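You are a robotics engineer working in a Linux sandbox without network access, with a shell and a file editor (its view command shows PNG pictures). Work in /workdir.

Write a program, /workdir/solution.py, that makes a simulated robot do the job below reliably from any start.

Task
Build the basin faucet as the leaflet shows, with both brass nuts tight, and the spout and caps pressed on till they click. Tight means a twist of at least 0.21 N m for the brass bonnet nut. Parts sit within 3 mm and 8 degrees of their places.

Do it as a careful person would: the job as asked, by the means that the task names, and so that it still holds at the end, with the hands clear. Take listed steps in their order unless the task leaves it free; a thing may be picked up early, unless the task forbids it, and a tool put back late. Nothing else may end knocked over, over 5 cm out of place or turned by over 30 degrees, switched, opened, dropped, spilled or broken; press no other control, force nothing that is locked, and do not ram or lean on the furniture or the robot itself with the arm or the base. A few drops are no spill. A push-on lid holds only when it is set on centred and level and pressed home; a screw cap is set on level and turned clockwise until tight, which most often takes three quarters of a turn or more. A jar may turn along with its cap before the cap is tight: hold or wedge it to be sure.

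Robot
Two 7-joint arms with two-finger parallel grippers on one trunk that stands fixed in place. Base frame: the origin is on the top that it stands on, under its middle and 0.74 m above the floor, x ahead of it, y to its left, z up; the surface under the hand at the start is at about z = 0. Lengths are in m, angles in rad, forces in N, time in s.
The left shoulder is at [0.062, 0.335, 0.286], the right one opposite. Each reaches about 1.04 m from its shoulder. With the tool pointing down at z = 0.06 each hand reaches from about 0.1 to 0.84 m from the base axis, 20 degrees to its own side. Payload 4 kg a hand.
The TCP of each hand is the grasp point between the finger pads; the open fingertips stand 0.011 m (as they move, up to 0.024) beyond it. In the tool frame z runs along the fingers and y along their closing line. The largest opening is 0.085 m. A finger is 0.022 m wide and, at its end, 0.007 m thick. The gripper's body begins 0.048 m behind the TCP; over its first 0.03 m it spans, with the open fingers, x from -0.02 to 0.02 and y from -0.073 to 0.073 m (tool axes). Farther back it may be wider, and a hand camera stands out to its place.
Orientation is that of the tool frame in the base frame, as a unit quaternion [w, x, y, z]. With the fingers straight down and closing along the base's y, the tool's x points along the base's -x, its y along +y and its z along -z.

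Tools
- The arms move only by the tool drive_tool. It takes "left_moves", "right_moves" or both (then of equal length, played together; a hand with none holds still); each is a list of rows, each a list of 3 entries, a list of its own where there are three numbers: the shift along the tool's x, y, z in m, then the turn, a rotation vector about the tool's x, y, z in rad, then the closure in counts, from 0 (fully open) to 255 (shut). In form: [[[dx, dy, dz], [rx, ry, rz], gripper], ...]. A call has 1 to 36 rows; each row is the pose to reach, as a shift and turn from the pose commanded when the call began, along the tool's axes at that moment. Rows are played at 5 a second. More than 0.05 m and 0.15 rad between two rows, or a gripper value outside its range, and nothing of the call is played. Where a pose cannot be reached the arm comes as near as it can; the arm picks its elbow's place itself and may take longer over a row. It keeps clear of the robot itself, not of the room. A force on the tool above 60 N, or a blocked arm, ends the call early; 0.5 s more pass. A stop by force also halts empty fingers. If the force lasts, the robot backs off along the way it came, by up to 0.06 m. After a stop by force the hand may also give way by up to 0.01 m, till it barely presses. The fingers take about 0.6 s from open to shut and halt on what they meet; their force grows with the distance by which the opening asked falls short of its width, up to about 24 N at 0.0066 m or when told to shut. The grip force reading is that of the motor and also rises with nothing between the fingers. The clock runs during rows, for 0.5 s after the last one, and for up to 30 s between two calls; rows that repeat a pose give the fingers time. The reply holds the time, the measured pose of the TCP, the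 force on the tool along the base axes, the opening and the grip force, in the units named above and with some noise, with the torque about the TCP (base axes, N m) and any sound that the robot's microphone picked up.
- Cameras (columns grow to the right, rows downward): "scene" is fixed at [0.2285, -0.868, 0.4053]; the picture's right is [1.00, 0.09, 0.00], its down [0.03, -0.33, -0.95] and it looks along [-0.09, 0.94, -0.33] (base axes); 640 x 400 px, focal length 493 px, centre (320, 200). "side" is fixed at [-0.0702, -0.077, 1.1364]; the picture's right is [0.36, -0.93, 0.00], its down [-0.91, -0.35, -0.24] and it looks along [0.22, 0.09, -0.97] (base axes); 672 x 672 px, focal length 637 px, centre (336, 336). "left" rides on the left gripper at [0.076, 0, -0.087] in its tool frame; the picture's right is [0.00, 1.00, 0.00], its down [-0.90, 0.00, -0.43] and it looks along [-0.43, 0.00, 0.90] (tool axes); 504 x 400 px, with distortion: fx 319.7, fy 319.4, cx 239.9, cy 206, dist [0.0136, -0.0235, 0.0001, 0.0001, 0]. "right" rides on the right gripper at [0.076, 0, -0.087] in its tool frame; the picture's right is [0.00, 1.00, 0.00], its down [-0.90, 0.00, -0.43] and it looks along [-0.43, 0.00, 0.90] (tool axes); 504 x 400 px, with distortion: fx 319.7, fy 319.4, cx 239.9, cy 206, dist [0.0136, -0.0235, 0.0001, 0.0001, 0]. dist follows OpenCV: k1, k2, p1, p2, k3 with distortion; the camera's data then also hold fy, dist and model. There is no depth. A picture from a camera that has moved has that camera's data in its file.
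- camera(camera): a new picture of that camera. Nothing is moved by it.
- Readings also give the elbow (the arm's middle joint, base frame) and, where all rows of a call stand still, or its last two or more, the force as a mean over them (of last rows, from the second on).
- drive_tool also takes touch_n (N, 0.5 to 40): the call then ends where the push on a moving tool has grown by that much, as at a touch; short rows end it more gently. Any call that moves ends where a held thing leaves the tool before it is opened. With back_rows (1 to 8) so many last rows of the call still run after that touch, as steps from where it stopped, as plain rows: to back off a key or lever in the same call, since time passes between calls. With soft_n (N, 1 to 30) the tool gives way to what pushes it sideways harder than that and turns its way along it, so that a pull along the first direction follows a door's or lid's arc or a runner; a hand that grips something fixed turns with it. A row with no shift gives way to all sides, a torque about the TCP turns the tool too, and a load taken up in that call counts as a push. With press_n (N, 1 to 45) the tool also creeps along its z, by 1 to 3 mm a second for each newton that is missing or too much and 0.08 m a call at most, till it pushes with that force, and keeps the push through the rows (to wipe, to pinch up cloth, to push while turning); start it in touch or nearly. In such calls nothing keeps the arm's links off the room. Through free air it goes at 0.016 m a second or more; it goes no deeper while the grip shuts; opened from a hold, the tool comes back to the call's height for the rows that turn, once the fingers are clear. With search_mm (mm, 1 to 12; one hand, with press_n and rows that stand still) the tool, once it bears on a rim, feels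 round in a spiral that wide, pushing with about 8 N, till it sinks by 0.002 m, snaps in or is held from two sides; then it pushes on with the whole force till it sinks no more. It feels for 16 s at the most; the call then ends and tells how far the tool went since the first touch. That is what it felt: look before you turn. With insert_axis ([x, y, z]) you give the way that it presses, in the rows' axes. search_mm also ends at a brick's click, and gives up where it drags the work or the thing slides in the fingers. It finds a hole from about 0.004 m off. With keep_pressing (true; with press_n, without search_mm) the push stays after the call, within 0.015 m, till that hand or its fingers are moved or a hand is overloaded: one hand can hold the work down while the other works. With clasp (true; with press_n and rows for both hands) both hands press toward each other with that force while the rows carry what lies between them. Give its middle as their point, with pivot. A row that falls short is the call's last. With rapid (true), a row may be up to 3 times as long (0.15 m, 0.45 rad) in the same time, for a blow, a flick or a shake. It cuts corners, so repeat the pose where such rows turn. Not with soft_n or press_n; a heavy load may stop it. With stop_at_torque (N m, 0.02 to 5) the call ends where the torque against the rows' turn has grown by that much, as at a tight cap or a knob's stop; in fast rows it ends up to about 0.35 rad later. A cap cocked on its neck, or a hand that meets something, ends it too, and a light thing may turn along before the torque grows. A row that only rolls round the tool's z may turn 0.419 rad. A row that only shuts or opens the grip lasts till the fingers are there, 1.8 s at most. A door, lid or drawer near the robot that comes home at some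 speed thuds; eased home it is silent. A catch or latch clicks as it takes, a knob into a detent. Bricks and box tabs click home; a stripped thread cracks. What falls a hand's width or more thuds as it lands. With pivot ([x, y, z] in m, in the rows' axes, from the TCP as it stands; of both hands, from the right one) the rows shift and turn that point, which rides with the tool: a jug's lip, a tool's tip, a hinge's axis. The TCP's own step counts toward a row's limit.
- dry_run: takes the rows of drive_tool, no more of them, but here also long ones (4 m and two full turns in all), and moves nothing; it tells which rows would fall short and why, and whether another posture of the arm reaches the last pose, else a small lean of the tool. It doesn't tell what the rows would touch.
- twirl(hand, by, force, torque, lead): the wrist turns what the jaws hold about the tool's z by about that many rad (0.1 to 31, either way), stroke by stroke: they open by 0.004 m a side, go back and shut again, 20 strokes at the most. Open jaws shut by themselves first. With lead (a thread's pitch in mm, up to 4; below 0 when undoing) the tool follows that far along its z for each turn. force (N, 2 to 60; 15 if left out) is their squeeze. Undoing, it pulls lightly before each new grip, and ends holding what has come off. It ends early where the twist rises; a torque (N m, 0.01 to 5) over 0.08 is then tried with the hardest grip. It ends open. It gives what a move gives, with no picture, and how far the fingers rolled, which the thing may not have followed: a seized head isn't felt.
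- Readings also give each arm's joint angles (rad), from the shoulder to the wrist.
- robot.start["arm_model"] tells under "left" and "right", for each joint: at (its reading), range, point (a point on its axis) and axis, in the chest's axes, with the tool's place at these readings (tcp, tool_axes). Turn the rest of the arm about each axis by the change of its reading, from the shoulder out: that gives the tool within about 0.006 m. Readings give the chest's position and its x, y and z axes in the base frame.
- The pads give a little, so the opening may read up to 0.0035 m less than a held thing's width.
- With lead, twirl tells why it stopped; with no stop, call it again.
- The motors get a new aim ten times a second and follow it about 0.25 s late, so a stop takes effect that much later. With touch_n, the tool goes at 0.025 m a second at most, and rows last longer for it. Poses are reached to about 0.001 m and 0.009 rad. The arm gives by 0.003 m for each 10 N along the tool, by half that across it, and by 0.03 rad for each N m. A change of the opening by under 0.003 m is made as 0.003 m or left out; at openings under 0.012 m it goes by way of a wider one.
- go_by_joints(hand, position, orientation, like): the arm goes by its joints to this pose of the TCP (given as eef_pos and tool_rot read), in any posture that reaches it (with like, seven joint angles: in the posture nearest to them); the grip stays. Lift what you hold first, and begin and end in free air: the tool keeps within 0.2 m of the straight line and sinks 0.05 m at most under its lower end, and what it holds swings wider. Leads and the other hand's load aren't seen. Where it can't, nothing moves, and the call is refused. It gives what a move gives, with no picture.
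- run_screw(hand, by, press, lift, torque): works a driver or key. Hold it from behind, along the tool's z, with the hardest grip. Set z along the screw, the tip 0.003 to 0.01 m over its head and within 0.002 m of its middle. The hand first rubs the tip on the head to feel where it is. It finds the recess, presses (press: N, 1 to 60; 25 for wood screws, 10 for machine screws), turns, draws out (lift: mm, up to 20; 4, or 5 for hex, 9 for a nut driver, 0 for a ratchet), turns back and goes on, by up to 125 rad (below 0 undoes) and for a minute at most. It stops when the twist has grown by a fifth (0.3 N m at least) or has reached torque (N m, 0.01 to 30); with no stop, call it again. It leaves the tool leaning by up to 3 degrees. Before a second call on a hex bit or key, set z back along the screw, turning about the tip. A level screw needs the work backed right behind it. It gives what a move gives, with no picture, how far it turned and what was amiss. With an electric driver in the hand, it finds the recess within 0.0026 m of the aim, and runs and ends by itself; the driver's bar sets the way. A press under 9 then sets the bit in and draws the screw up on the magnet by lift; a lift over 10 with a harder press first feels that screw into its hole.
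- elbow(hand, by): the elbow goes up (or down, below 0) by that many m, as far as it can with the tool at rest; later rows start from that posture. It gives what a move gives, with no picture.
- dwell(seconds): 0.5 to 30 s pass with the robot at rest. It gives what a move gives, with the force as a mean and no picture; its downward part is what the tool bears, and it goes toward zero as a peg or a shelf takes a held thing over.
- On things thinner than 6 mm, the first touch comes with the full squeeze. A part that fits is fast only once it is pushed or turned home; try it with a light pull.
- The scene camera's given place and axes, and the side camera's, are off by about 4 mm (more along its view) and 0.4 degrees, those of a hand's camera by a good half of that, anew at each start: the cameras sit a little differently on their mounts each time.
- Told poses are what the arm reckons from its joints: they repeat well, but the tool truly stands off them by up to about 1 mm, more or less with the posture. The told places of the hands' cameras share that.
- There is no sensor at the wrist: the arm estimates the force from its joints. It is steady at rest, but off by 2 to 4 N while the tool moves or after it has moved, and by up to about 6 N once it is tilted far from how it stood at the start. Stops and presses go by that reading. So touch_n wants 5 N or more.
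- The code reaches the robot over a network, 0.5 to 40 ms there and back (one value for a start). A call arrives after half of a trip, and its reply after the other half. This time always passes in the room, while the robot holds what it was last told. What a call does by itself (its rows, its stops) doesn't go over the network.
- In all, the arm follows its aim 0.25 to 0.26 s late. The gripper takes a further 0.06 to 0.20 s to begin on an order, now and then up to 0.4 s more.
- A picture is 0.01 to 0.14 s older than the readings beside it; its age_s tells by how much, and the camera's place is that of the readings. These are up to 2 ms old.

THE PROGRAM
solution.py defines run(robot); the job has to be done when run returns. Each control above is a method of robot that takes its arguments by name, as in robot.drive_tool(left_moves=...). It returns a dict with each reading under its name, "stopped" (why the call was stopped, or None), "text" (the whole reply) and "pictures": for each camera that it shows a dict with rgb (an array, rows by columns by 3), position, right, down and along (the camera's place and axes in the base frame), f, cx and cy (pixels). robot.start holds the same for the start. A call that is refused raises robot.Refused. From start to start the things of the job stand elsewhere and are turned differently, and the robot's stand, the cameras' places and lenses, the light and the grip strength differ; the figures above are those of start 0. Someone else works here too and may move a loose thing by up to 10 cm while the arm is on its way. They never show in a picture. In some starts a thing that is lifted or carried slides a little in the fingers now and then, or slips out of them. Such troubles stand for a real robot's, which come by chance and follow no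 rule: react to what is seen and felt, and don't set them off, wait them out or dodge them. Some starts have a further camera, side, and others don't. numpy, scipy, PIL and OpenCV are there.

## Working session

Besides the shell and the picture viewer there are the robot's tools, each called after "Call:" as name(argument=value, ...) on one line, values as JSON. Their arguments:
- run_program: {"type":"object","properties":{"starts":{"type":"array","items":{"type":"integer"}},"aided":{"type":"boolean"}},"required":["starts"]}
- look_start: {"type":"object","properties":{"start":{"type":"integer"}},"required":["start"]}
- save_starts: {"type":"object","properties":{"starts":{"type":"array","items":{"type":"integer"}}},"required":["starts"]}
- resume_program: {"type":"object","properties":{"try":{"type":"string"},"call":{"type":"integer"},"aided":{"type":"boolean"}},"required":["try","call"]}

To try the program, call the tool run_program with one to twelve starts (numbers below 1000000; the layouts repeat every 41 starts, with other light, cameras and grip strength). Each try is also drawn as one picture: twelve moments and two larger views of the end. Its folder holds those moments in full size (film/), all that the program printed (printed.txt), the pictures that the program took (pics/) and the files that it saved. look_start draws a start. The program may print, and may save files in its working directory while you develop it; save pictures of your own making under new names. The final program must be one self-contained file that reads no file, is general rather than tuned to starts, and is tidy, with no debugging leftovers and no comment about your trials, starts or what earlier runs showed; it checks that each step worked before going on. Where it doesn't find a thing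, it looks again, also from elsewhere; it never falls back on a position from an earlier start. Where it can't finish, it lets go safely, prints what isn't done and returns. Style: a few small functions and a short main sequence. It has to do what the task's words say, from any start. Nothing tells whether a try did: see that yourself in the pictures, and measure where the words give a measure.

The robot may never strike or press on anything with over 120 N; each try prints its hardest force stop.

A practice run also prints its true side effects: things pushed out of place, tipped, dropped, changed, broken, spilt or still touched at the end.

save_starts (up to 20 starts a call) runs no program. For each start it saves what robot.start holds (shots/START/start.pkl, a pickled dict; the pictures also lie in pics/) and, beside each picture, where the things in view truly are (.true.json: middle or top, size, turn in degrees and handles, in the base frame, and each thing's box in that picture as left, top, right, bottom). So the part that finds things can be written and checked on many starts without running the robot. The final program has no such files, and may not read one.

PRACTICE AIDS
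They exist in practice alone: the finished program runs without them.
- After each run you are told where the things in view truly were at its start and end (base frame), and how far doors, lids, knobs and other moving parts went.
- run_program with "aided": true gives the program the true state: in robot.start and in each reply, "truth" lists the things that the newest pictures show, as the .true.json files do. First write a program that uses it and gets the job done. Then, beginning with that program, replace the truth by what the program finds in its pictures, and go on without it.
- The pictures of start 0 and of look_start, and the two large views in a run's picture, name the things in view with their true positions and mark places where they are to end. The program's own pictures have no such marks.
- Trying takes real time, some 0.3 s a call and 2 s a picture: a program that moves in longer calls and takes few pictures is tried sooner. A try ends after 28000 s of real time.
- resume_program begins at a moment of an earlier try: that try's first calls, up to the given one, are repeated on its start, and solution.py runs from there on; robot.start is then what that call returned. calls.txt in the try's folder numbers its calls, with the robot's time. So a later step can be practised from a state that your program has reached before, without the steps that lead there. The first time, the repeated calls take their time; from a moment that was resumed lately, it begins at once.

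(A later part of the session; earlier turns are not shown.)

```bash
cd /workdir; cat src/d_vision.py src/e_finding.py
```

```text
# ---------------------------------------------------------------- pictures

PAINTS = ["table", "chrome", "mirror", "black", "white", "red", "blue", "brass"]
GROUNDS = {"table": 1, "brass": 0.8, "black": 0.7, "chrome": 0.6}  # what things are seen against; wood is like brass
BENEATH = np.mgrid[-220:221:7, -220:221:7, :1].reshape(3, -1).T * MM  # where the table's tint is taken, under a camera


def camera_pose(picture):
    return pose_of_axes(picture["position"], picture["right"], picture["down"], picture["along"])


def ramp(value, zero, one):
    return np.clip((value - zero) / (one - zero), 0, 1)


def tints(rgb):
    """Redness, blueness and lightness of each pixel."""
    r, g, b = cv2.split(np.log(cv2.GaussianBlur(rgb.astype(np.float32), (0, 0), 0.45) + 10))
    return np.dstack([r - g, b - g, (r + g + b) / 3])


def paint_shares(tint, glare):
    """How well each pixel fits each of PAINTS, from its tints measured against the table's."""
    red, blue, light = cv2.split(tint)
    table = ramp(np.hypot(red, blue), 0.1, 0.055) * ramp(light, -1.1, -0.8)
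    grey = ramp(red, 0.05, 0.09) * ramp(red, 0.33, 0.25) * ramp(abs(blue - 0.07), 0.22, 0.13)
    reddish = ramp(red + 0.7 * np.minimum(blue, 0), 0.25, 0.4)
    brass = np.maximum(ramp(blue, -0.08, -0.22), ramp(red, 0.27, 0.35) * ramp(blue, 0, -0.07)) * (1 - reddish)
    black = ramp(light, -0.4, -0.7) * ramp(np.hypot(red - 0.2, blue), 0.45, 0.3)
    return np.dstack([table, grey, np.maximum(grey, table), black, grey * ramp(light, 0, 0.2), reddish,
                      ramp(blue - red, 0.04, 0.2) * ramp(blue, 0.08, 0.16), np.maximum(brass, 0.8 * glare)])


def edge_field(rgb):
    """The cosine and sine of twice the direction of the edge at each pixel, by its strength."""
    image = cv2.GaussianBlur(rgb.astype(np.float32), (0, 0), 0.7)
    dx, dy = (cv2.Sobel(image, -1, *order, scale=1 / 8) for order in ((1, 0), (0, 1)))
    field = np.dstack([(dx * dx - dy * dy).sum(axis=2), (2 * dx * dy).sum(axis=2)])
    energy = (dx * dx + dy * dy).sum(axis=2, keepdims=True)
    return field / (energy + 0.6 * cv2.GaussianBlur(energy, (0, 0), 2.5)[..., None] + 20)


class View:
    """A picture from a hand's camera, with its paints and edges."""

    def __init__(self, picture, tool, arm):
        self.arm, self.tool, self.opening = arm, tool, arm.opening
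        self.lens = np.array([[picture["f"], 0, picture["cx"]],
                              [0, picture.get("fy", picture["f"]), picture["cy"]], [0, 0, 1]])
        self.size = picture["rgb"].shape[1::-1]
        maps = cv2.initUndistortRectifyMap(self.lens, np.array(picture.get("dist", [0] * 5), float), None,
                                           self.lens, self.size, cv2.CV_32FC1)
        self.rgb = cv2.remap(picture["rgb"], *maps, cv2.INTER_CUBIC, borderMode=cv2.BORDER_REPLICATE)
        self.clear = ~self.silhouette(placed(fingers(self.opening), tool), 5)
        self.clear[[0, 1, -2, -1]] = self.clear[:, [0, 1, -2, -1]] = False
        tint, cells = tints(self.rgb), self.cells(self.camera[:3, 3] * (1, 1, 0) + BENEATH)
        red, blue, light = tint[cells].T
        green = self.clear[cells] & (red < 0.06) & (red + blue < -0.13) & (light > 4)
        if green.sum() > 60:
            arm.table_tint = np.median(tint[cells][green], axis=0)
        self.paints = np.uint8(255 * paint_shares(tint - arm.table_tint, ramp(self.rgb[..., 0] / 255, 0.92, 0.98)))
        self.edges = edge_field(self.rgb).astype(np.float16)

    @property
    def camera(self):
        return self.tool @ self.arm.mount

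    def pixels(self, points):
        p = carry(inverse(self.camera), points) @ self.lens.T
        return p[..., :2] / np.maximum(p[..., 2:], 1e-3)

    def cells(self, points):
        """Rows and columns of the points in the picture, or of its nearest border."""
        pixels = np.rint(np.clip(self.pixels(points), 0, np.subtract(self.size, 1))).astype(int)
        return pixels[..., 1], pixels[..., 0]

    def silhouette(self, shape, grow):
        mask = np.zeros(self.size[::-1], np.uint8)
        for solid in shape:
            pixels = self.pixels(next(edges_of([solid], self.camera[:3, 3], 2 * MM)))
            cv2.fillConvexPoly(mask, cv2.convexHull(np.rint(pixels.clip(-4000, 4000)).astype(np.int32)), 1)
        return cv2.dilate(mask, np.ones((2 * grow + 1,) * 2, np.uint8)) > 0

    def edge_gaps(self, pixels, normals, reach):
        """How far the likeliest edge lies from each pixel along its normal, and its worth."""
        steps = np.arange(-reach - 1, reach + 1.1, 0.25)
        line = (pixels[:, None] + steps[:, None] * normals[:, None]).astype(np.float32)
        image = cv2.GaussianBlur(self.rgb.astype(np.float32), (0, 0), 0.6)
        profile = cv2.remap(image, line, None, cv2.INTER_CUBIC, borderMode=cv2.BORDER_REPLICATE)
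        slope = np.linalg.norm(profile[:, 4:] - profile[:, :-4], axis=2)
        before, at, after, steps = slope[:, :-2], slope[:, 1:-1], slope[:, 2:], steps[3:-3]
        liking = np.sqrt(at) * np.exp(-(steps / reach) ** 2) * (at >= before) * (at >= after)
        best = np.arange(len(pixels)), liking.argmax(axis=1)
        gaps = steps[best[1]] + 0.125 * ((before - after) / np.minimum(before - 2 * at + after, -1e-6))[best]
        return gaps, (liking[best] > 0) * at[best] ** 2 / (at[best] ** 2 + 100)


# ---------------------------------------------------------------- matching models to pictures

class Sight:
    """What should show of a shape in one view: edges, paints, and the table around it."""

    def __init__(self, view, shape, screens=(), held=False):
        self.view, eye = view, view.camera[:3, 3]
        pixel = np.linalg.norm(shape[0].frame[:3, 3] - eye) / view.lens[0, 0]
        self.screens = [*shape, *screens, *(placed(fingers(view.opening), view.tool) if held else [])]
        self.held = held
        points, ways = edges_of(shape, eye, max(1.5 * pixel, 1.2 * MM))
        seen = self.showing(points)
        self.rim, ways = points[seen], ways[seen]
        self.normals = unit(view.pixels(self.rim + 1e-4 * ways) - view.pixels(self.rim)) @ [[0, 1], [-1, 0]]
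        step = max(1.5 * pixel, 2 * MM, np.ptp(points, axis=0).max() / 30)
        skin, normals, paints = skin_of(shape, step)
        facing = (normals * unit(eye - skin)).sum(axis=1)
        seen = facing > 0.15
        self.share = view.clear[view.cells(skin[seen])].mean()
        seen[seen] = self.showing(skin[seen])
        mirrors_table = (2 * facing * normals[:, 2] - unit(eye - skin)[:, 2] < 0.1) & (paints == "chrome")
        self.skin, weights = skin[seen], (facing * np.where(mirrors_table, 0.2, 1))[seen]
        self.paints = [PAINTS.index(paint) for paint in np.where(mirrors_table, "mirror", paints)[seen]]
        self.weights = weights[:, None] * (paints[seen, None] == np.unique(paints))
        out = unit(np.cross(ways, eye - self.rim)) * (2 * MM + 2 * pixel)
        around = np.vstack([self.rim[::2] + out[::2], self.rim[::2] - out[::2]])
        self.grounds = np.array([GROUNDS.get(paint, 0) * (paint not in paints) for paint in PAINTS]) / 255
        self.around = around[(view.clear & ~view.silhouette(shape, 1))[view.cells(around)] & (not held)]

    def showing(self, points):
        rows, columns = self.view.cells(points)
        seen = (rows < self.view.size[1] - 2) if self.held else self.view.clear[rows, columns]
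        seen[seen] = in_sight(self.screens, points[seen], self.view.camera[:3, 3])
        return seen

    def rate(self, moves):
        """How well edges, paints and surroundings fit after each of the moves (poses)."""
        def cells(points):
            return self.view.cells(points @ moves[:, :3, :3].transpose(0, 2, 1) + moves[:, None, :3, 3])
        nx, ny = self.normals.T
        edges = self.view.edges[cells(self.rim)] * np.column_stack([nx * nx - ny * ny, 2 * nx * ny])
        areas = self.weights.sum(axis=0) + 0.5
        paints = self.view.paints[(*cells(self.skin), self.paints)] @ self.weights / 255 / areas
        paints = np.exp(np.log(paints + 0.01) @ np.sqrt(areas) / np.sqrt(areas).sum())
        around = (self.view.paints[cells(self.around)] * self.grounds).max(axis=2).sum(axis=1)
        return np.column_stack([edges.sum(axis=(1, 2)) / (len(self.rim) + 1), paints, around / (len(self.around) + 0.5)])


def adjust(sights, moves, count, reaches):
    """The amounts, each likely within 1, whose moves(amounts) lay each sight's edges on the picture's."""
    amounts = np.zeros(count)
    for reach in reaches:
        weight, pull = np.eye(count), -amounts
        for sight, now, *tries in zip(sights, *(moves(amounts + d) for d in [0, *np.eye(count) / 100])):
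            if len(sight.rim):
                pixels = sight.view.pixels(carry(now, sight.rim))
                gaps, worth = sight.view.edge_gaps(pixels, sight.normals, reach)
                slopes = 100 * np.array([((sight.view.pixels(carry(move, sight.rim)) - pixels) * sight.normals)
                                         .sum(axis=1) for move in tries])
                worth = worth / (1 + (gaps / (0.35 * reach)) ** 2) ** 2
                weight, pull = weight + slopes * worth @ slopes.T, pull + slopes * worth @ gaps
        amounts = amounts + np.linalg.solve(weight, pull)
    return amounts


def play(shift, turn=(0, 0, 0), axes=np.eye(4)):
    """Likely errors of a pose along (mm) and about (degrees) three axes, one to a row."""
    return np.diag([*np.multiply(shift, MM), *np.radians(turn)]) @ np.kron(np.eye(2), axes[:3, :3].T)


def refine(views, shape, T, slack, reaches=(2, 1.5, 1.5), about=None, **sight):
    """The pose near T at which a shape's edges fit best."""
    sights = [Sight(view, placed(shape, T), **sight) for view in views]
    amounts = adjust(sights, lambda a: [nudged(T, a @ slack, about) @ inverse(T)] * len(sights), 6, reaches)
    return nudged(T, amounts @ slack, about)


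def match(views, shape, T, slack, rounds, about=None, **sight):
    """The pose near T at which a shape fits best, found by ever closer tries, and its marks."""
    dice, about = np.random.default_rng(0), T[:3, 3] if about is None else about
    for scale in [*0.6 ** np.arange(rounds), 0]:
        changes = dice.normal(size=(160 if scale else 1, 6)) * scale @ slack
        sights = [Sight(view, placed(shape, T), **sight) for view in views]
        moves = pose(about) @ poses(changes[:, :3], changes[:, 3:]) @ pose(-about)
        marks = sum((sight.rate(moves) * sight.share for sight in sights), 0 * changes[:, :3])
        best = changes[np.argsort(-marks.sum(axis=1))[:4]].mean(axis=0)
        T, about = nudged(T, best, about), about + best[:3]
    return T, marks[0] / max(sum(sight.share for sight in sights), 0.6)


def rating(views, shape, T, **sight):
    return match(views, shape, T, np.eye(6), 0, **sight)[1]


def calibrate_on_fingers(arm, views):
    """Shifts the camera on its mount till the pads show where they are."""
    across = np.arange(-7.8, 7.9, 0.6) * MM
    shifts = np.array(list(itertools.product(across, across, np.arange(-11, 11.1) * MM)))
    moves, fit = poses(shifts, 0 * shifts), 0
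    for view in {round(view.opening, 2): view for view in views}.values():
        sight = Sight(view, placed(pad_marks(view.opening), view.tool), held=True)
        fit += np.hstack([sight.rate(view.tool @ some @ inverse(view.tool))[:, 0] for some in np.array_split(moves, 30)])
    arm.mount = inverse(moves[fit.argmax()]) @ arm.mount
    return fit.max()


def calibrate(arms, views, body):
    """Fits both cameras' mounts and the body's pose to the pads and the body in all views."""
    pads = [Sight(view, placed(pad_marks(view.opening), view.tool), held=True) for view in views]
    bodies = [Sight(view, placed(BODY, body)) for view in views]
    slack = {arm: play((2,) * 3, (0.3,) * 3) for arm in arms}
    lay = play((5, 5, 0.3), (0.02, 0.02, 1))

    def fitted(amounts):
        mounts = {arm: arm.mount @ nudged(np.eye(4), a @ slack[arm]) for arm, a in zip(arms, amounts.reshape(3, 6))}
        return mounts, nudged(body, amounts[12:] @ lay)

    def moves(amounts):
        mounts, found = fitted(amounts)
        seeming = [view.camera @ inverse(view.tool @ mounts[view.arm]) for view in views]
        return seeming + [move @ found @ inverse(body) for move in seeming]

    mounts, found = fitted(adjust(pads + bodies, moves, 18, (4, 4, 3, 3, 2, 2, 1.5, 1.5)))
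    for arm in arms:
        arm.mount = mounts[arm]
    return found


# ---------------------------------------------------------------- finding things on the table

class Plan:
    """A rectangle of the table as seen from straight above, in square cells."""

    def __init__(self, low, high, cell):
        self.low, self.cell = np.array(low[:2]), cell
        self.size = np.rint((high[:2] - self.low) / cell).astype(int)

    def cells(self, points):
        return tuple(np.rint(np.clip((points[:, :2] - self.low) / self.cell, 0, self.size - 1)).astype(int).T)

    def places(self, cells):
        return np.column_stack([self.low + self.cell * np.column_stack(cells), 0 * cells[0]])

    def widened(self, image, by):
        return cv2.dilate(image, cv2.getStructuringElement(cv2.MORPH_ELLIPSE, (2 * round(by / self.cell) + 1,) * 2))

    def drawn(self, view, image, height):
        """An image over a view, laid on the level plane at that height."""
        plane = [[0, self.cell, self.low[0]], [self.cell, 0, self.low[1]], [0, 0, height], [0, 0, 1]]
        return cv2.warpPerspective(np.uint8(image * view.clear), view.lens @ inverse(view.camera)[:3] @ plane,
                                   self.size[::-1].tolist(), flags=cv2.WARP_INVERSE_MAP | cv2.INTER_LINEAR)

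    def share(self, views, paint, height):
        """How well a paint fits at that height, as a mean of the views."""
        total = sum(self.drawn(view, view.paints[..., PAINTS.index(paint)], height) / 255 for view in views)
        return np.float32(total / (0.25 + sum(self.drawn(view, 1, height) for view in views)))


ROOM = Plan((-0.2, -0.95), (1.2, 0.95), 2 * MM)
FAINT = 0.12  # the mark under which a sighting counts for nothing


def likely_poses(views, plan, shape, lay, yaws, count):
    """Where a shape, laid so and turned by one of the yaws, fits the plan views best."""
    skin, normals, paints = skin_of(placed(shape, lay), 1.5 * MM)
    top = (normals[:, 2] > 0.5) & in_sight(placed(shape, lay), skin, 9 * Z)
    patches = {paint: skin[top & (paints == paint)] for paint in set(paints[top])}
    shares = {paint: plan.share(views, paint, patch[:, 2].mean()) for paint, patch in patches.items()}
    grounds = [worth * plan.share(views, paint, skin[top, 2].mean()) for paint, worth in GROUNDS.items() if paint not in paints]
    bulky = plan.widened(1 - plan.widened(np.uint8(grounds[0] > 0.5), 0.06), 0.065)
    half = np.full(2, plan.cell * (np.linalg.norm(skin[:, :2], axis=1).max() // plan.cell + 6))
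    window, peaks = Plan(-half, half, plan.cell), []
    for yaw in yaws:
        fit, whole = 1, np.zeros(window.size, np.float32)
        for paint, patch in patches.items():
            stencil = 0 * whole
            stencil[window.cells(carry(pose(turn=yaw * Z), patch))] = 1
            fit, whole = fit * cv2.filter2D(shares[paint], -1, stencil / stencil.sum()), np.maximum(whole, stencil)
        ring = plan.widened(whole, 12 * MM) - plan.widened(whole, 3 * MM)
        fit *= cv2.filter2D(np.max(grounds, axis=0), -1, ring / ring.sum()) ** 2 * (1 - bulky)
        cells = np.nonzero((fit >= cv2.dilate(fit, np.ones((15, 15)))) & (fit > max(0.005, fit.max() / 4)))
        peaks += [(fit, yaw, place) for fit, place in zip(fit[cells], plan.places(cells))]
    kept = []
    for _, yaw, place in sorted(peaks, key=lambda peak: -peak[0])[:200]:
        if all(np.linalg.norm(place - other) > 0.7 * half[0] or abs(wrapped(yaw - turned)) > 2 for turned, other in kept):
            kept.append((yaw, place))
    return [pose(place, yaw * Z) @ lay for yaw, place in kept[:count]]


def best_views(views, points):
    showing = [view for view in views if view.clear[view.cells(points)].mean() > 0.4]
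    return sorted(showing, key=lambda view: np.linalg.norm(view.camera[:3, 3] - points.mean(axis=0)))[:3]


def lays_of(kind, disturbed):
    """How a kind of thing may rest, with its middle over the origin, and the yaws to try for each."""
    for tilt in kind.tilts if disturbed or kind is SPOUT else kind.tilts[:1]:
        T = pose(turn=np.radians(tilt) * X)
        yield (grounded(kind, shifted(T, -middle_of(placed(kind.shape, T)))),
               np.radians(ROUND if tilt % 180 else kind.yaws))


def sighted(views, kind, T, close=False):
    """The part that a thing of this kind near T turns out to be in the views, with its mark."""
    shape, middle = kind.shape, middle_of(placed(kind.shape, T))
    views = best_views(views, hull_of(placed(shape, T)))
    lying, propped = abs(T[2, 2]) < 0.7, int(kind is SPOUT)  # the spout may lean on something
    turns = np.array([8 * propped, 8 * propped, 7 * (lying or len(kind.yaws) > 1)])
    stray = 4 if kind.holds or kind is KNOB else 10  # the holders may be partly hidden
    T = match(views, shape, T, play((stray, stray, 5 * propped), turns), 6 if turns.any() else 3, middle)[0]
    T = refine(views, shape, T, play((1, 1, propped or close and len(views) > 1), turns / 6), about=middle)
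    if kind in CARTRIDGES and not lying:
        spun = [T @ pose(turn=spin * Z) for spin in np.radians(range(-42, 43, 6))]
        T = max(spun, key=lambda T: rating(views, shape, T)[0])
    edges, paints, around = rating(views, shape, T)
    return Part(kind, T, (edges + 0.3) * paints * around ** 2)


def standing_rod(views, hole, close=False):
    """The rod as it leans against the rim of a hole, by where its knob is seen."""
    knob = sighted(views, KNOB, hole, close)
    aside = (knob.pose - hole)[:3, 3] * (1, 1, 0)
    lean = max(np.linalg.norm(aside) - 0.9 * MM, 0) / (82 * MM) * np.cross(Z, unit(aside))
    return Part(ROD, nudged(knob.pose, np.array([0, 0, 0, *lean]), middle_of(knob.solids)), knob.mark)


def overlap(a, b):
    """Whether much of one of two shapes lies within the other."""
    return any(inside(one, next(skin_of(other, 6 * MM)), 4 * MM).mean() > 0.4 for one, other in ((a, b), (b, a)))


def find_parts(views, plan, kinds, known, disturbed):
    """The parts of these kinds that fit the views best, where no known shapes are; the disturbed may lie any way."""
    sightings = [sighted(views, kind, T) for kind in dict.fromkeys(kinds)
                 for lay, yaws in lays_of(kind, kind in disturbed)
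                 for T in likely_poses(views, plan, kind.shape, lay, yaws, 2 * kinds.count(kind) + min(len(yaws) + 1, 6))]
    places = []
    for part in sorted(sightings, key=lambda part: -part.mark):
        if part.mark > FAINT and not any(overlap(part.solids, shape) for shape in known):
            near = [place for place in places if apart(place[0].pose, part.pose) < 0.2]
            same = next((place for place in near if overlap(part.solids, place[0].solids)), None)
            places.append([part]) if same is None else same.append(part)
    choices = [[next((part for part in place if part.kind is kind), Part(kind, None)) for place in places] for kind in kinds]
    worth = np.reshape([max(part.mark - FAINT, 0) for row in choices for part in row], (len(kinds), len(places)))
    return [choices[i][j] for i, j in zip(*linear_sum_assignment(-worth)) if worth[i, j]]


def find_body(views):
    """The body's pose, from its size, its edges and its red and blue dots."""
    blobs = cv2.erode(np.uint8(ROOM.share(views, "table", 0.01) < 0.5), np.ones((29, 29)))
    _, labels, stats, _ = cv2.connectedComponentsWithStats(blobs)
    found = []
    for label in np.flatnonzero(abs(stats[:, cv2.CC_STAT_AREA] - 5000) < 4000):
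        middle, sides, degrees = cv2.minAreaRect(ROOM.places(np.nonzero(labels == label))[:, :2].astype(np.float32))
        near = best_views(views, np.array([[*middle, 0]]))
        for yaw in np.radians(degrees + 90 * (sides[0] > sides[1]) + np.array([0, 180])):
            T, marks = match(near, BODY, pose((*middle, 0), yaw * Z) @ pose(8 * MM * X), play((12, 12, 0), (0, 0, 4)), 5)
            found.append((marks[0] + match(near, DOTS, T, play((2, 2, 0)), 1)[1][1], T))
    if not any(mark > 0.6 for mark, _ in found):
        raise Trouble("the faucet's body isn't seen")
    return max(found, key=lambda fit: fit[0])[1]


def carve(views, known, back):
    """How high other things than the known may stand on each cell: up to where a view sees the table behind.

    The leaflet leans the way of back, and what lies beyond the table's edge counts as wall.
    """
    def covered(height):
        return np.max([ROOM.drawn(view, view.paints[..., 0], height) for view in views], axis=0) < 150

    hidden = [np.uint8(view.silhouette([solid for shape in known for solid in shape], 4)) for view in views]
    explained, open_to_view = (np.max([ROOM.drawn(view, mask == wanted, 0) for view, mask in zip(views, hidden)], axis=0)
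                               for wanted in (1, 0))
    ground = np.uint8(covered(3 * MM) & (explained <= open_to_view))
    leaflet = ROOM.widened(np.uint8(cv2.blur(ROOM.share(views, "chrome", 0.05), (41, 41)) > 0.5), 0.05)
    heights, standing = np.zeros(ROOM.size, np.float32), ground
    for height in np.arange(0.012, 0.3, 0.012):
        heights[standing > 0] = height
        foot = np.roll(ground, np.rint(back[:2] * height / 1.45 / ROOM.cell).astype(int), axis=(0, 1))
        standing = standing & covered(height) & (foot | ~leaflet)
    _, labels, stats, _ = cv2.connectedComponentsWithStats(cv2.erode(1 - ground, np.ones((5, 5))))
    outline = cv2.convexHull(cv2.findNonZero(np.uint8(labels == 1 + stats[1:, cv2.CC_STAT_AREA].argmax())))
    heights[ROOM.widened(cv2.fillConvexPoly(0 * ground, outline, 1), 0.02) == 0] = 2
    behind = heights[:ROOM.cells(np.zeros((1, 3)))[0][0]]
    behind[:] = behind.clip(0, 0.1)
    return heights
```

```bash
cd /workdir; cat src/f_planning.py src/g_bench.py
```

```text
# ---------------------------------------------------------------- planning moves

STAND_OFF = pose(-0.09 * Z)  # from a grip to where the hand's camera looks at it
OPEN_AIR = np.array([0.4, 0, 0.33])
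LIFT = 0.04  # of a part off the table
OVER_TABLE = 1.2 * MM  # where the fingertips stay
HAND_POINTS = next(skin_of(HAND, 10 * MM))
LINK_RING = 0.045 * np.vstack([np.eye(3), -np.eye(3)])


@functools.cache
def finger_points(opening):
    points, normals, _ = skin_of(fingers(opening), 3 * MM)
    return points[normals[:, 2] > -0.5]


def wide_points(arm):
    """Points on an arm's fingers and on what they hold, in the tool frame."""
    load = [next(skin_of(arm.load.solids, 6 * MM))] if arm.load else []
    return np.vstack([finger_points(round(arm.opening, 3))[::5], *load])


def relief(shapes):
    """The heights of some shapes over the cells of the room."""
    heights = np.zeros(ROOM.size, np.float32)
    for hull in sorted((hull_of([solid]) for shape in shapes for solid in shape), key=lambda hull: hull[:, 2].max()):
        cv2.fillConvexPoly(heights, cv2.convexHull(np.column_stack(ROOM.cells(hull)[::-1])), hull[:, 2].max())
    return heights


class Clearance:
    """What the arms have to keep clear of."""

    def __init__(self, bench, without=None):
        self.near = np.maximum(bench.other_things, relief(bench.shapes(without)))
        self.far = ROOM.widened(self.near, 12 * MM)
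        self.columns, self.failed = [solid for arm in bench.arms for solid in arm.column], bench.failed

    @staticmethod
    def under(heights, points, margin):
        return np.count_nonzero(points[:, 2] < heights[ROOM.cells(points)] + margin)

    def allows(self, arm, angles, more=np.empty((0, 3))):
        """Whether the hand, the arm and more points of the tool frame stay well clear in a posture."""
        tool, joints = arm.chain(angles)
        links = (np.linspace(joints[3], joints[5], 9)[:, None] + LINK_RING).reshape(-1, 3)
        points = carry(tool, np.vstack([HAND_POINTS, more]))
        return not self.under(self.far, np.vstack([points, links]), 8 * MM) and not inside(self.columns, points).any()

    def cost(self, arm, tool, opening, lift=LIFT):
        """How awkward a pose of the hand is; infinite where it or the ways out of it aren't free."""
        points = carry(tool, finger_points(opening))
        if self.under(self.near, points, -MM):
            return np.inf
        postures = [arm.posture(T) for T in (tool, tool @ STAND_OFF, shifted(tool, lift * Z))]
        if any(angles is None or not self.allows(arm, angles) for angles in postures):
            return np.inf
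        strain = max(max(0.35 - arm.leeway(q), 0.7 - abs(q[3]), 0.25 - abs(q[5]), 0) for q in postures)
        crowding = self.under(self.far, points, 0.8 * MM) / 400
        failures = sum(alike(tool, T, 0.02, 0.5) for T in self.failed)
        journey = abs(postures[0] - arm.angles).sum()
        return 1.5 * angle_between(tool[:3, 2], -Z) + strain + crowding + failures / 2 + journey / 100

    def fitting(self, arm, kind, T, slant, lift=0.1):
        """The free grips at a slant for fitting a part that is at T, after their costs."""
        level = [grip for grip in fitting_grips(kind, slant) if abs((T @ grip)[2, 1]) < 0.14 and (T @ grip)[2, 2] < 0]
        return [(self.cost(arm, T @ grip, kind.holds[0].wide_open, lift), grip) for grip in level]

    def picks(self, arms, part):
        """All the ways to lift a part off the table (arm, hold and grip), after their costs."""
        return [(self.cost(arm, part.pose @ grip, hold.wide_open) + rank / 2, arm, hold, grip)
                for (rank, hold), lean in itertools.product(enumerate(part.kind.holds), slants(48))
                for grip in grips_of(part.kind, hold, part.pose, lean, OVER_TABLE) for arm in arms]


def grips_of(kind, hold, T, lean, floor):
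    """Poses of the tool, in the frame of a part at T, that pinch it with level pads and lean by so many degrees.

    Where the pads would reach below the floor, the pinched point moves toward their lower corner.
    """
    pinch, lean, width = hold.pinch(kind, T), np.radians(lean), hold.width * MM
    share = min((pinch[2, 3] - floor) / MM / (11 * abs(np.sin(lean)) + hold.depth * np.cos(lean)), 1)
    tips = np.array([11 * (1 - share) * np.sign(lean), 0, share * hold.depth]) * MM
    coming, hull = np.vstack([finger_points(hold.wide_open), HAND_POINTS]), hull_of(kind.shape)
    for spin in np.radians(hold.spins):
        across = (pinch @ pose(turn=spin * Z))[:3, 1]
        if abs(across[2]) < 0.14:
            down = unit(across[2] * across - Z)
            grip = (inverse(T) @ pose_of_axes(pinch[:3, 3], np.cross(across, down), across, down)
                    @ pose(turn=lean * Y) @ pose(tips - fingertip(width) * Z))
            if not (inside(kind.shape, carry(grip, coming), 1.5 * MM).any()
                    or inside(fingers(width), carry(inverse(grip), hull), -1.2 * MM).any()
                    or inside(kind.shape, carry(grip, finger_points(width)), -2 * MM).any()):
                yield grip


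@functools.cache
def fitting_grips(kind, slant):
    hold = kind.holds[0]
    return list(grips_of(kind, hold, np.eye(4), slant, (hold.height - hold.depth) * MM))


def slants(most):
    return sorted(range(-most, most + 1, 8), key=abs)


def cheapest(options, count=1):
    """The cheapest of some options that begin with their costs, leaving out the impossible."""
    return sorted((option for option in options if option[0] < np.inf), key=lambda option: option[0])[:count]


@dataclass
class Way:
    """How a part is taken, and where that takes it."""
    arm: Arm
    hold: Hold
    grip: np.ndarray
    goal: np.ndarray
    final: bool = True
    taker: "Way" = None  # how the other hand takes it over there


def direct_way(bench, part, goal):
    """The best way to take a part to the goal in one grip, or None."""
    clearance, kind, least, best = Clearance(bench, part), part.kind, np.inf, None
    for slant, arm in itertools.product(slants(kind.slant), bench.arms):
        if 1.5 * abs(np.radians(slant)) < least:
            for cost, grip in cheapest(clearance.fitting(arm, kind, part.pose, slant, LIFT)):
                for more, end in cheapest(clearance.fitting(arm, kind, goal, slant)):
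                    if cost + more < least:
                        least, best = cost + more, Way(arm, kind.holds[0], grip, goal @ end @ inverse(grip))
    return best


def way_by_table(bench, part, goal, tilt=0, stops=1):
    """A way to set a part down at that tilt, at a free place from which it gets to the goal; or None."""
    if stops and tilt in part.kind.tilts:
        clearance = Clearance(bench, part)
        places = free_places(bench, clearance)
        ways = (Way(arm, hold, grip, T, False)
                for _, arm, hold, grip in cheapest(clearance.picks(bench.arms, part), 1000)
                for _, T in cheapest(landings(clearance, arm, part.kind, hold, grip, places, tilt, 11), 60)[::5])
        for way in itertools.islice(ways, 16):
            if choose_way(bench, Part(part.kind, settled(part.kind, way.goal)), goal, stops - 1):
                return way


def free_places(bench, clearance):
    """Places on the bare table between the arms, the roomiest first."""
    room = cv2.distanceTransform(np.uint8(clearance.near + bench.under_spout() == 0), cv2.DIST_L2, 5) * ROOM.cell
    places = np.array(list(itertools.product(np.arange(0.2, 0.62, 0.02), np.arange(-0.3, 0.31, 0.02), [0])))
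    worth = np.minimum(room[ROOM.cells(places)], 0.07) - 0.1 * np.linalg.norm(places - 0.38 * X, axis=1)
    kept = []
    for place in places[np.argsort(-worth)[:120]]:
        if all(np.linalg.norm(place - other) > 0.07 for other in kept):
            kept.append(place)
    return kept[:6]


def landings(clearance, arm, kind, hold, grip, places, tilt, tolerance):
    """Poses, after their costs, in which a held part can be let go on the table within some degrees of a tilt."""
    for lean in np.radians(slants(56)):
        T = grounded(kind, pose(turn=(np.pi + lean) * Y) @ inverse(grip))
        drop = max(OVER_TABLE - carry(T @ grip, finger_points(hold.width * MM))[:, 2].min(), 0)
        T, askew = shifted(T, drop * Z - middle_of(placed(kind.shape, T)) * (1, 1, 0)), abs(tilt_of(T) - abs(tilt))
        if askew < tolerance and drop < 6 * MM:
            points = hull_of(placed(kind.shape, T))
            for (rank, place), yaw in itertools.product(enumerate(places), np.radians(ROUND[::2])):
                there = pose(place, yaw * Z)
                if not clearance.far[ROOM.cells(carry(there, points))].any():
                    cost = clearance.cost(arm, there @ T @ grip, hold.wide_open)
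                    yield cost + askew / 20 + drop / (5 * MM) + rank / 20, there @ T


def way_by_both_hands(bench, part, goal):
    """A way to lift a part with one hand and to pass it to the other, which can take it to the goal; or None."""
    clearance, kind, options = Clearance(bench, part), part.kind, []
    coming = np.vstack([finger_points(kind.holds[0].wide_open), HAND_POINTS])
    for giver, taker in itertools.permutations(bench.arms):
        puts = [put for slant in slants(kind.slant) for put in cheapest(clearance.fitting(taker, kind, goal, slant))]
        options += [(cost + more, giver, hold, pick, Way(taker, kind.holds[0], put, goal))
                    for (cost, _, hold, pick), (more, put) in itertools.product(clearance.picks([giver], part), puts)]
    roomy = ((giver, hold, pick, way) for _, giver, hold, pick, way in cheapest(options, 2000)
             if not inside(placed(HAND + fingers(hold.wide_open), pick), carry(way.grip, coming), 3 * MM).any())
    for giver, hold, pick, way in itertools.islice(roomy, 12):
        for _, place in cheapest(meeting_places(clearance, giver, pick, way.arm, way.grip)):
            return Way(giver, hold, pick, place, False, way)


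def meeting_places(clearance, giver, pick, taker, put):
    """Poses in the air, after their costs, where both hands can hold a part, each coming from its own side."""
    across = unit(put[:3, 2] - pick[:3, 2]) * giver.mirror[1]
    up = -unit(put[:3, 2] + pick[:3, 2] - 1e-3 * (put[:3, 0] + pick[:3, 0]))
    part = inverse(pose_of_axes(0 * Z, np.cross(across, up), across, up))
    for x, z, pitch, yaw in itertools.product((0.36, 0.46), (0.25, 0.33), (0, -0.4, -0.8), (0, -0.4, 0.4)):
        place = pose((x, 0, z), yaw * Z) @ pose(turn=pitch * Y) @ part
        costs = [clearance.cost(arm, place @ grip, FULL_OPENING, 0.1) for arm, grip in ((giver, pick), (taker, put))]
        yield sum(costs) + abs(yaw), place


def way_aside(bench, part, goal, stops=1):
    """A way to set a part down at a free place, at any tilt at which it can rest; or None."""
    return next(filter(None, (way_by_table(bench, part, goal, tilt, stops) for tilt in part.kind.tilts)), None)


def choose_way(bench, part, goal, stops=2):
    """The simplest way for a part toward the goal, with so many stops on the table at most; or None."""
    return (direct_way(bench, part, goal) or way_by_table(bench, part, goal, 0, stops)
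            or way_by_both_hands(bench, part, goal) or way_aside(bench, part, goal, 2 * (stops == 2)))


def travel(bench, arm, tool, detour=True):
    """Takes a hand to a pose by the lowest free way, with the other one out of it if that is empty."""
    for other in bench.arms:
        if other is not arm and tool is not arm.rest and not other.load:
            if not alike(other.tool, other.rest, 0.02, 0.1):
                travel(bench, other, other.rest)
    if alike(arm.aim, tool, 5 * MM, 0.05):
        return arm.reach(tool)
    clearance, points, heights = Clearance(bench), wide_points(arm), np.arange(0, 0.3, 0.03)
    for back, lift, rise in sorted(itertools.product((0, 0.065), heights, heights), key=sum):
        first, last = shifted(arm.aim, lift * Z) @ pose(-back * Z), shifted(tool, rise * Z)
        start, end = arm.posture_near(first) if back or lift else arm.angles, arm.posture(last)
        if start is None or end is None or not clearance.allows(arm, end):
            continue
        way = np.linspace(start, end, int(abs(end - start).max() / 0.04) + 3)[1:-1]
        if all(clearance.allows(arm, angles, points) for angles in way[np.argsort(np.arange(len(way)) % 5)]):
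            arm.reach(first)
            arm.swing(last, end)
            return arm.reach(tool)
    if not detour:
        bench.failed.append(tool @ inverse(STAND_OFF))
        raise Trouble(f"the {arm.side} arm has no free way")
    travel(bench, arm, shifted(tool, OPEN_AIR - tool[:3, 3]), False)
    travel(bench, arm, tool, False)


def look_twice(bench, arm):
    """Views with the wrist turned aside, where it is free to turn, and then from where the hand is."""
    here, clearance, points, views = arm.aim, Clearance(bench), wide_points(arm), []
    for turn in np.radians([90, -90, 55, -55]):
        sweep = arm.angles + np.outer(np.linspace(0.1, 1, 8) * turn, np.eye(7)[6] * arm.signs)
        if not views and arm.leeway(sweep) > 0.04 and all(clearance.allows(arm, angles, points) for angles in sweep):
            arm.reach(here @ pose(turn=turn * Z))
            views.append(arm.look())
    arm.reach(here)
    return [*views, arm.look()]


# ---------------------------------------------------------------- what is known of the table

SURVEY = [((0.38, 0.27), (0.16, 0.48), 85), ((0.45, 0.27), (0.45, 0.52), 85), ((0.57, 0.22), (0.70, 0.28), 85),
          ((0.57, 0.05), (0.78, 0.03), 85), ((0.53, 0.17), (0.42, 0.20), 45), ((0.38, 0.10), (0.22, 0.10), 85),
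          ((0.36, 0.19), (0.20, 0.22), 20)]  # eye, target and opening (mm), for the left arm


class Bench:
    """The arms, the body, the loose and the fitted parts, and the heights of all other things."""

    def __init__(self, robot):
        self.arms = [Arm(robot, side) for side in ("left", "right")]
        self.body, self.loose, self.fitted = None, [], []
        self.failed = []  # poses of a hand that led to trouble
        self.grasped = []  # the kind, for each grasp at a loose part
        self.other_things, self.surveys = np.zeros(ROOM.size, np.float32), 0

    def fixed(self):
        body = [] if self.body is None else [placed(BODY, self.body)]
        return [POLE, *(arm.foot for arm in self.arms), *body, *(part.solids for part in self.fitted)]

    def shapes(self, without=None):
        return self.fixed() + [part.solids for part in self.loose if part is not without]

    def disturbed(self):
        """The kinds of which a part was handled and isn't fitted."""
        fitted = [part.kind for part in self.fitted]
        return [kind for kind in self.grasped if self.grasped.count(kind) > fitted.count(kind)]

    def under_spout(self):
        """The cells from which a part can't be lifted once the spout is on."""
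        return ROOM.widened(relief([] if self.body is None else [placed(SPOUT.shape, self.body)]), 0.045) > 0

    def loose_parts(self, kind):
        """The loose parts of a kind, the best seen first."""
        return sorted((part for part in self.loose if part.kind is kind), key=lambda part: -part.mark)

    def look_from(self, stations):
        """Pictures from those stations (arm, pose and opening) that can be reached."""
        for arm, tool, opening in stations:
            with contextlib.suppress(Trouble, arm.robot.Refused):
                travel(self, arm, tool)
                arm.set_fingers(opening)
                yield arm.look()

    def over_the_table(self):
        """Stations that show the whole table, each time from a little elsewhere."""
        aside = np.array([(0, 0, 0.52), (0.04, -0.03, 0.46), (-0.02, -0.02, 0.49)][self.surveys % 3])
        self.surveys += 1
        return [(arm, arm.aimed(((*eye, 0) + aside) * arm.mirror, (*target, 0) * arm.mirror, -Y), opening * MM)
                for arm, (eye, target, opening) in itertools.product(self.arms, SURVEY)]

    @staticmethod
    def around(arm, place, slant=0.0):
        """Stations that show a place closely from four sides."""
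        return [(arm, pose(place, spin * Z) @ pose(turn=(np.pi + slant) * Y) @ pose(-0.13 * Z), FULL_OPENING)
                for spin in np.radians([-135, -45, 45, 135])]

    def locate_body(self, views):
        """Finds the body, and the true places of the cameras on the hands; gives the closer views taken for it."""
        for arm in self.arms:
            calibrate_on_fingers(arm, [view for view in views if view.arm is arm])
        self.body = calibrate(self.arms, views, find_body(views))
        self.other_things = carve(views, self.shapes(), -self.body[:3, 0])
        closer = [view for arm in self.arms[::-1] for view in self.look_from(self.around(arm, self.body[:3, 3] + 0.05 * Z))]
        for _ in range(2):
            self.body = calibrate(self.arms, views + closer, self.body)
        return closer

    def survey(self):
        """Finds the body, if need be, and all that is still loose."""
        views = list(self.look_from(self.over_the_table()))
        if len({view.arm for view in views}) < 2:
            raise Trouble("the hands don't get over the table")
        if self.body is None:
            views += self.locate_body(views)
        table = ROOM.places(np.nonzero(cv2.erode(ROOM.share(views, "table", 0), np.ones((15, 15))) > 0.5))
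        plan = Plan(table.min(axis=0) - 0.09, table.max(axis=0) + 0.09, 3 * MM)
        self.loose = self.identify(views, plan)
        self.other_things = carve(views, self.shapes(), -self.body[:3, 0])

    def identify(self, views, plan):
        """The parts that are still wanted and their holders: as they were laid out, or else lying any way."""
        wanted = [kind for kind, _ in STEPS[len(self.fitted):] if kind is not ROD]
        found = find_parts(views, plan, [RACK, STAND, *wanted], self.fixed(), self.disturbed())
        rods = [standing_rod(views, part.pose @ IN_RACK) for part in found if part.kind is RACK]
        for part in found:
            if part.kind in wanted:
                wanted.remove(part.kind)
        if ROD in self.disturbed() or not rods:
            wanted.append(ROD)
        found += find_parts(views, plan, wanted, self.fixed() + [part.solids for part in found], wanted)
        return found + rods

    def review(self, part, views):
        """Measures a loose part in close views, and seeks it there if it was moved or may lie otherwise."""
        if part.kind is ROD and tilt_of(part.pose) < 45:
            rack, = self.loose_parts(RACK)
            self.review(rack, views)
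            seen = standing_rod(views, rack.pose @ IN_RACK, True)
        else:
            seen = sighted(views, part.kind, part.pose, True)
            if seen.mark < max(FAINT, part.mark / 2) or part.kind in self.disturbed():
                plan = Plan(part.pose[:3, 3] - 0.2, part.pose[:3, 3] + 0.2, 2 * MM)
                for found in find_parts(views, plan, [part.kind], self.shapes(part), [part.kind]):
                    seen = found if found.mark > 1.1 * seen.mark else seen
        if seen.mark < max(FAINT, part.mark / 3):
            raise Trouble(f"the {part.kind.name} is no longer where it was")
        part.pose = seen.pose
```

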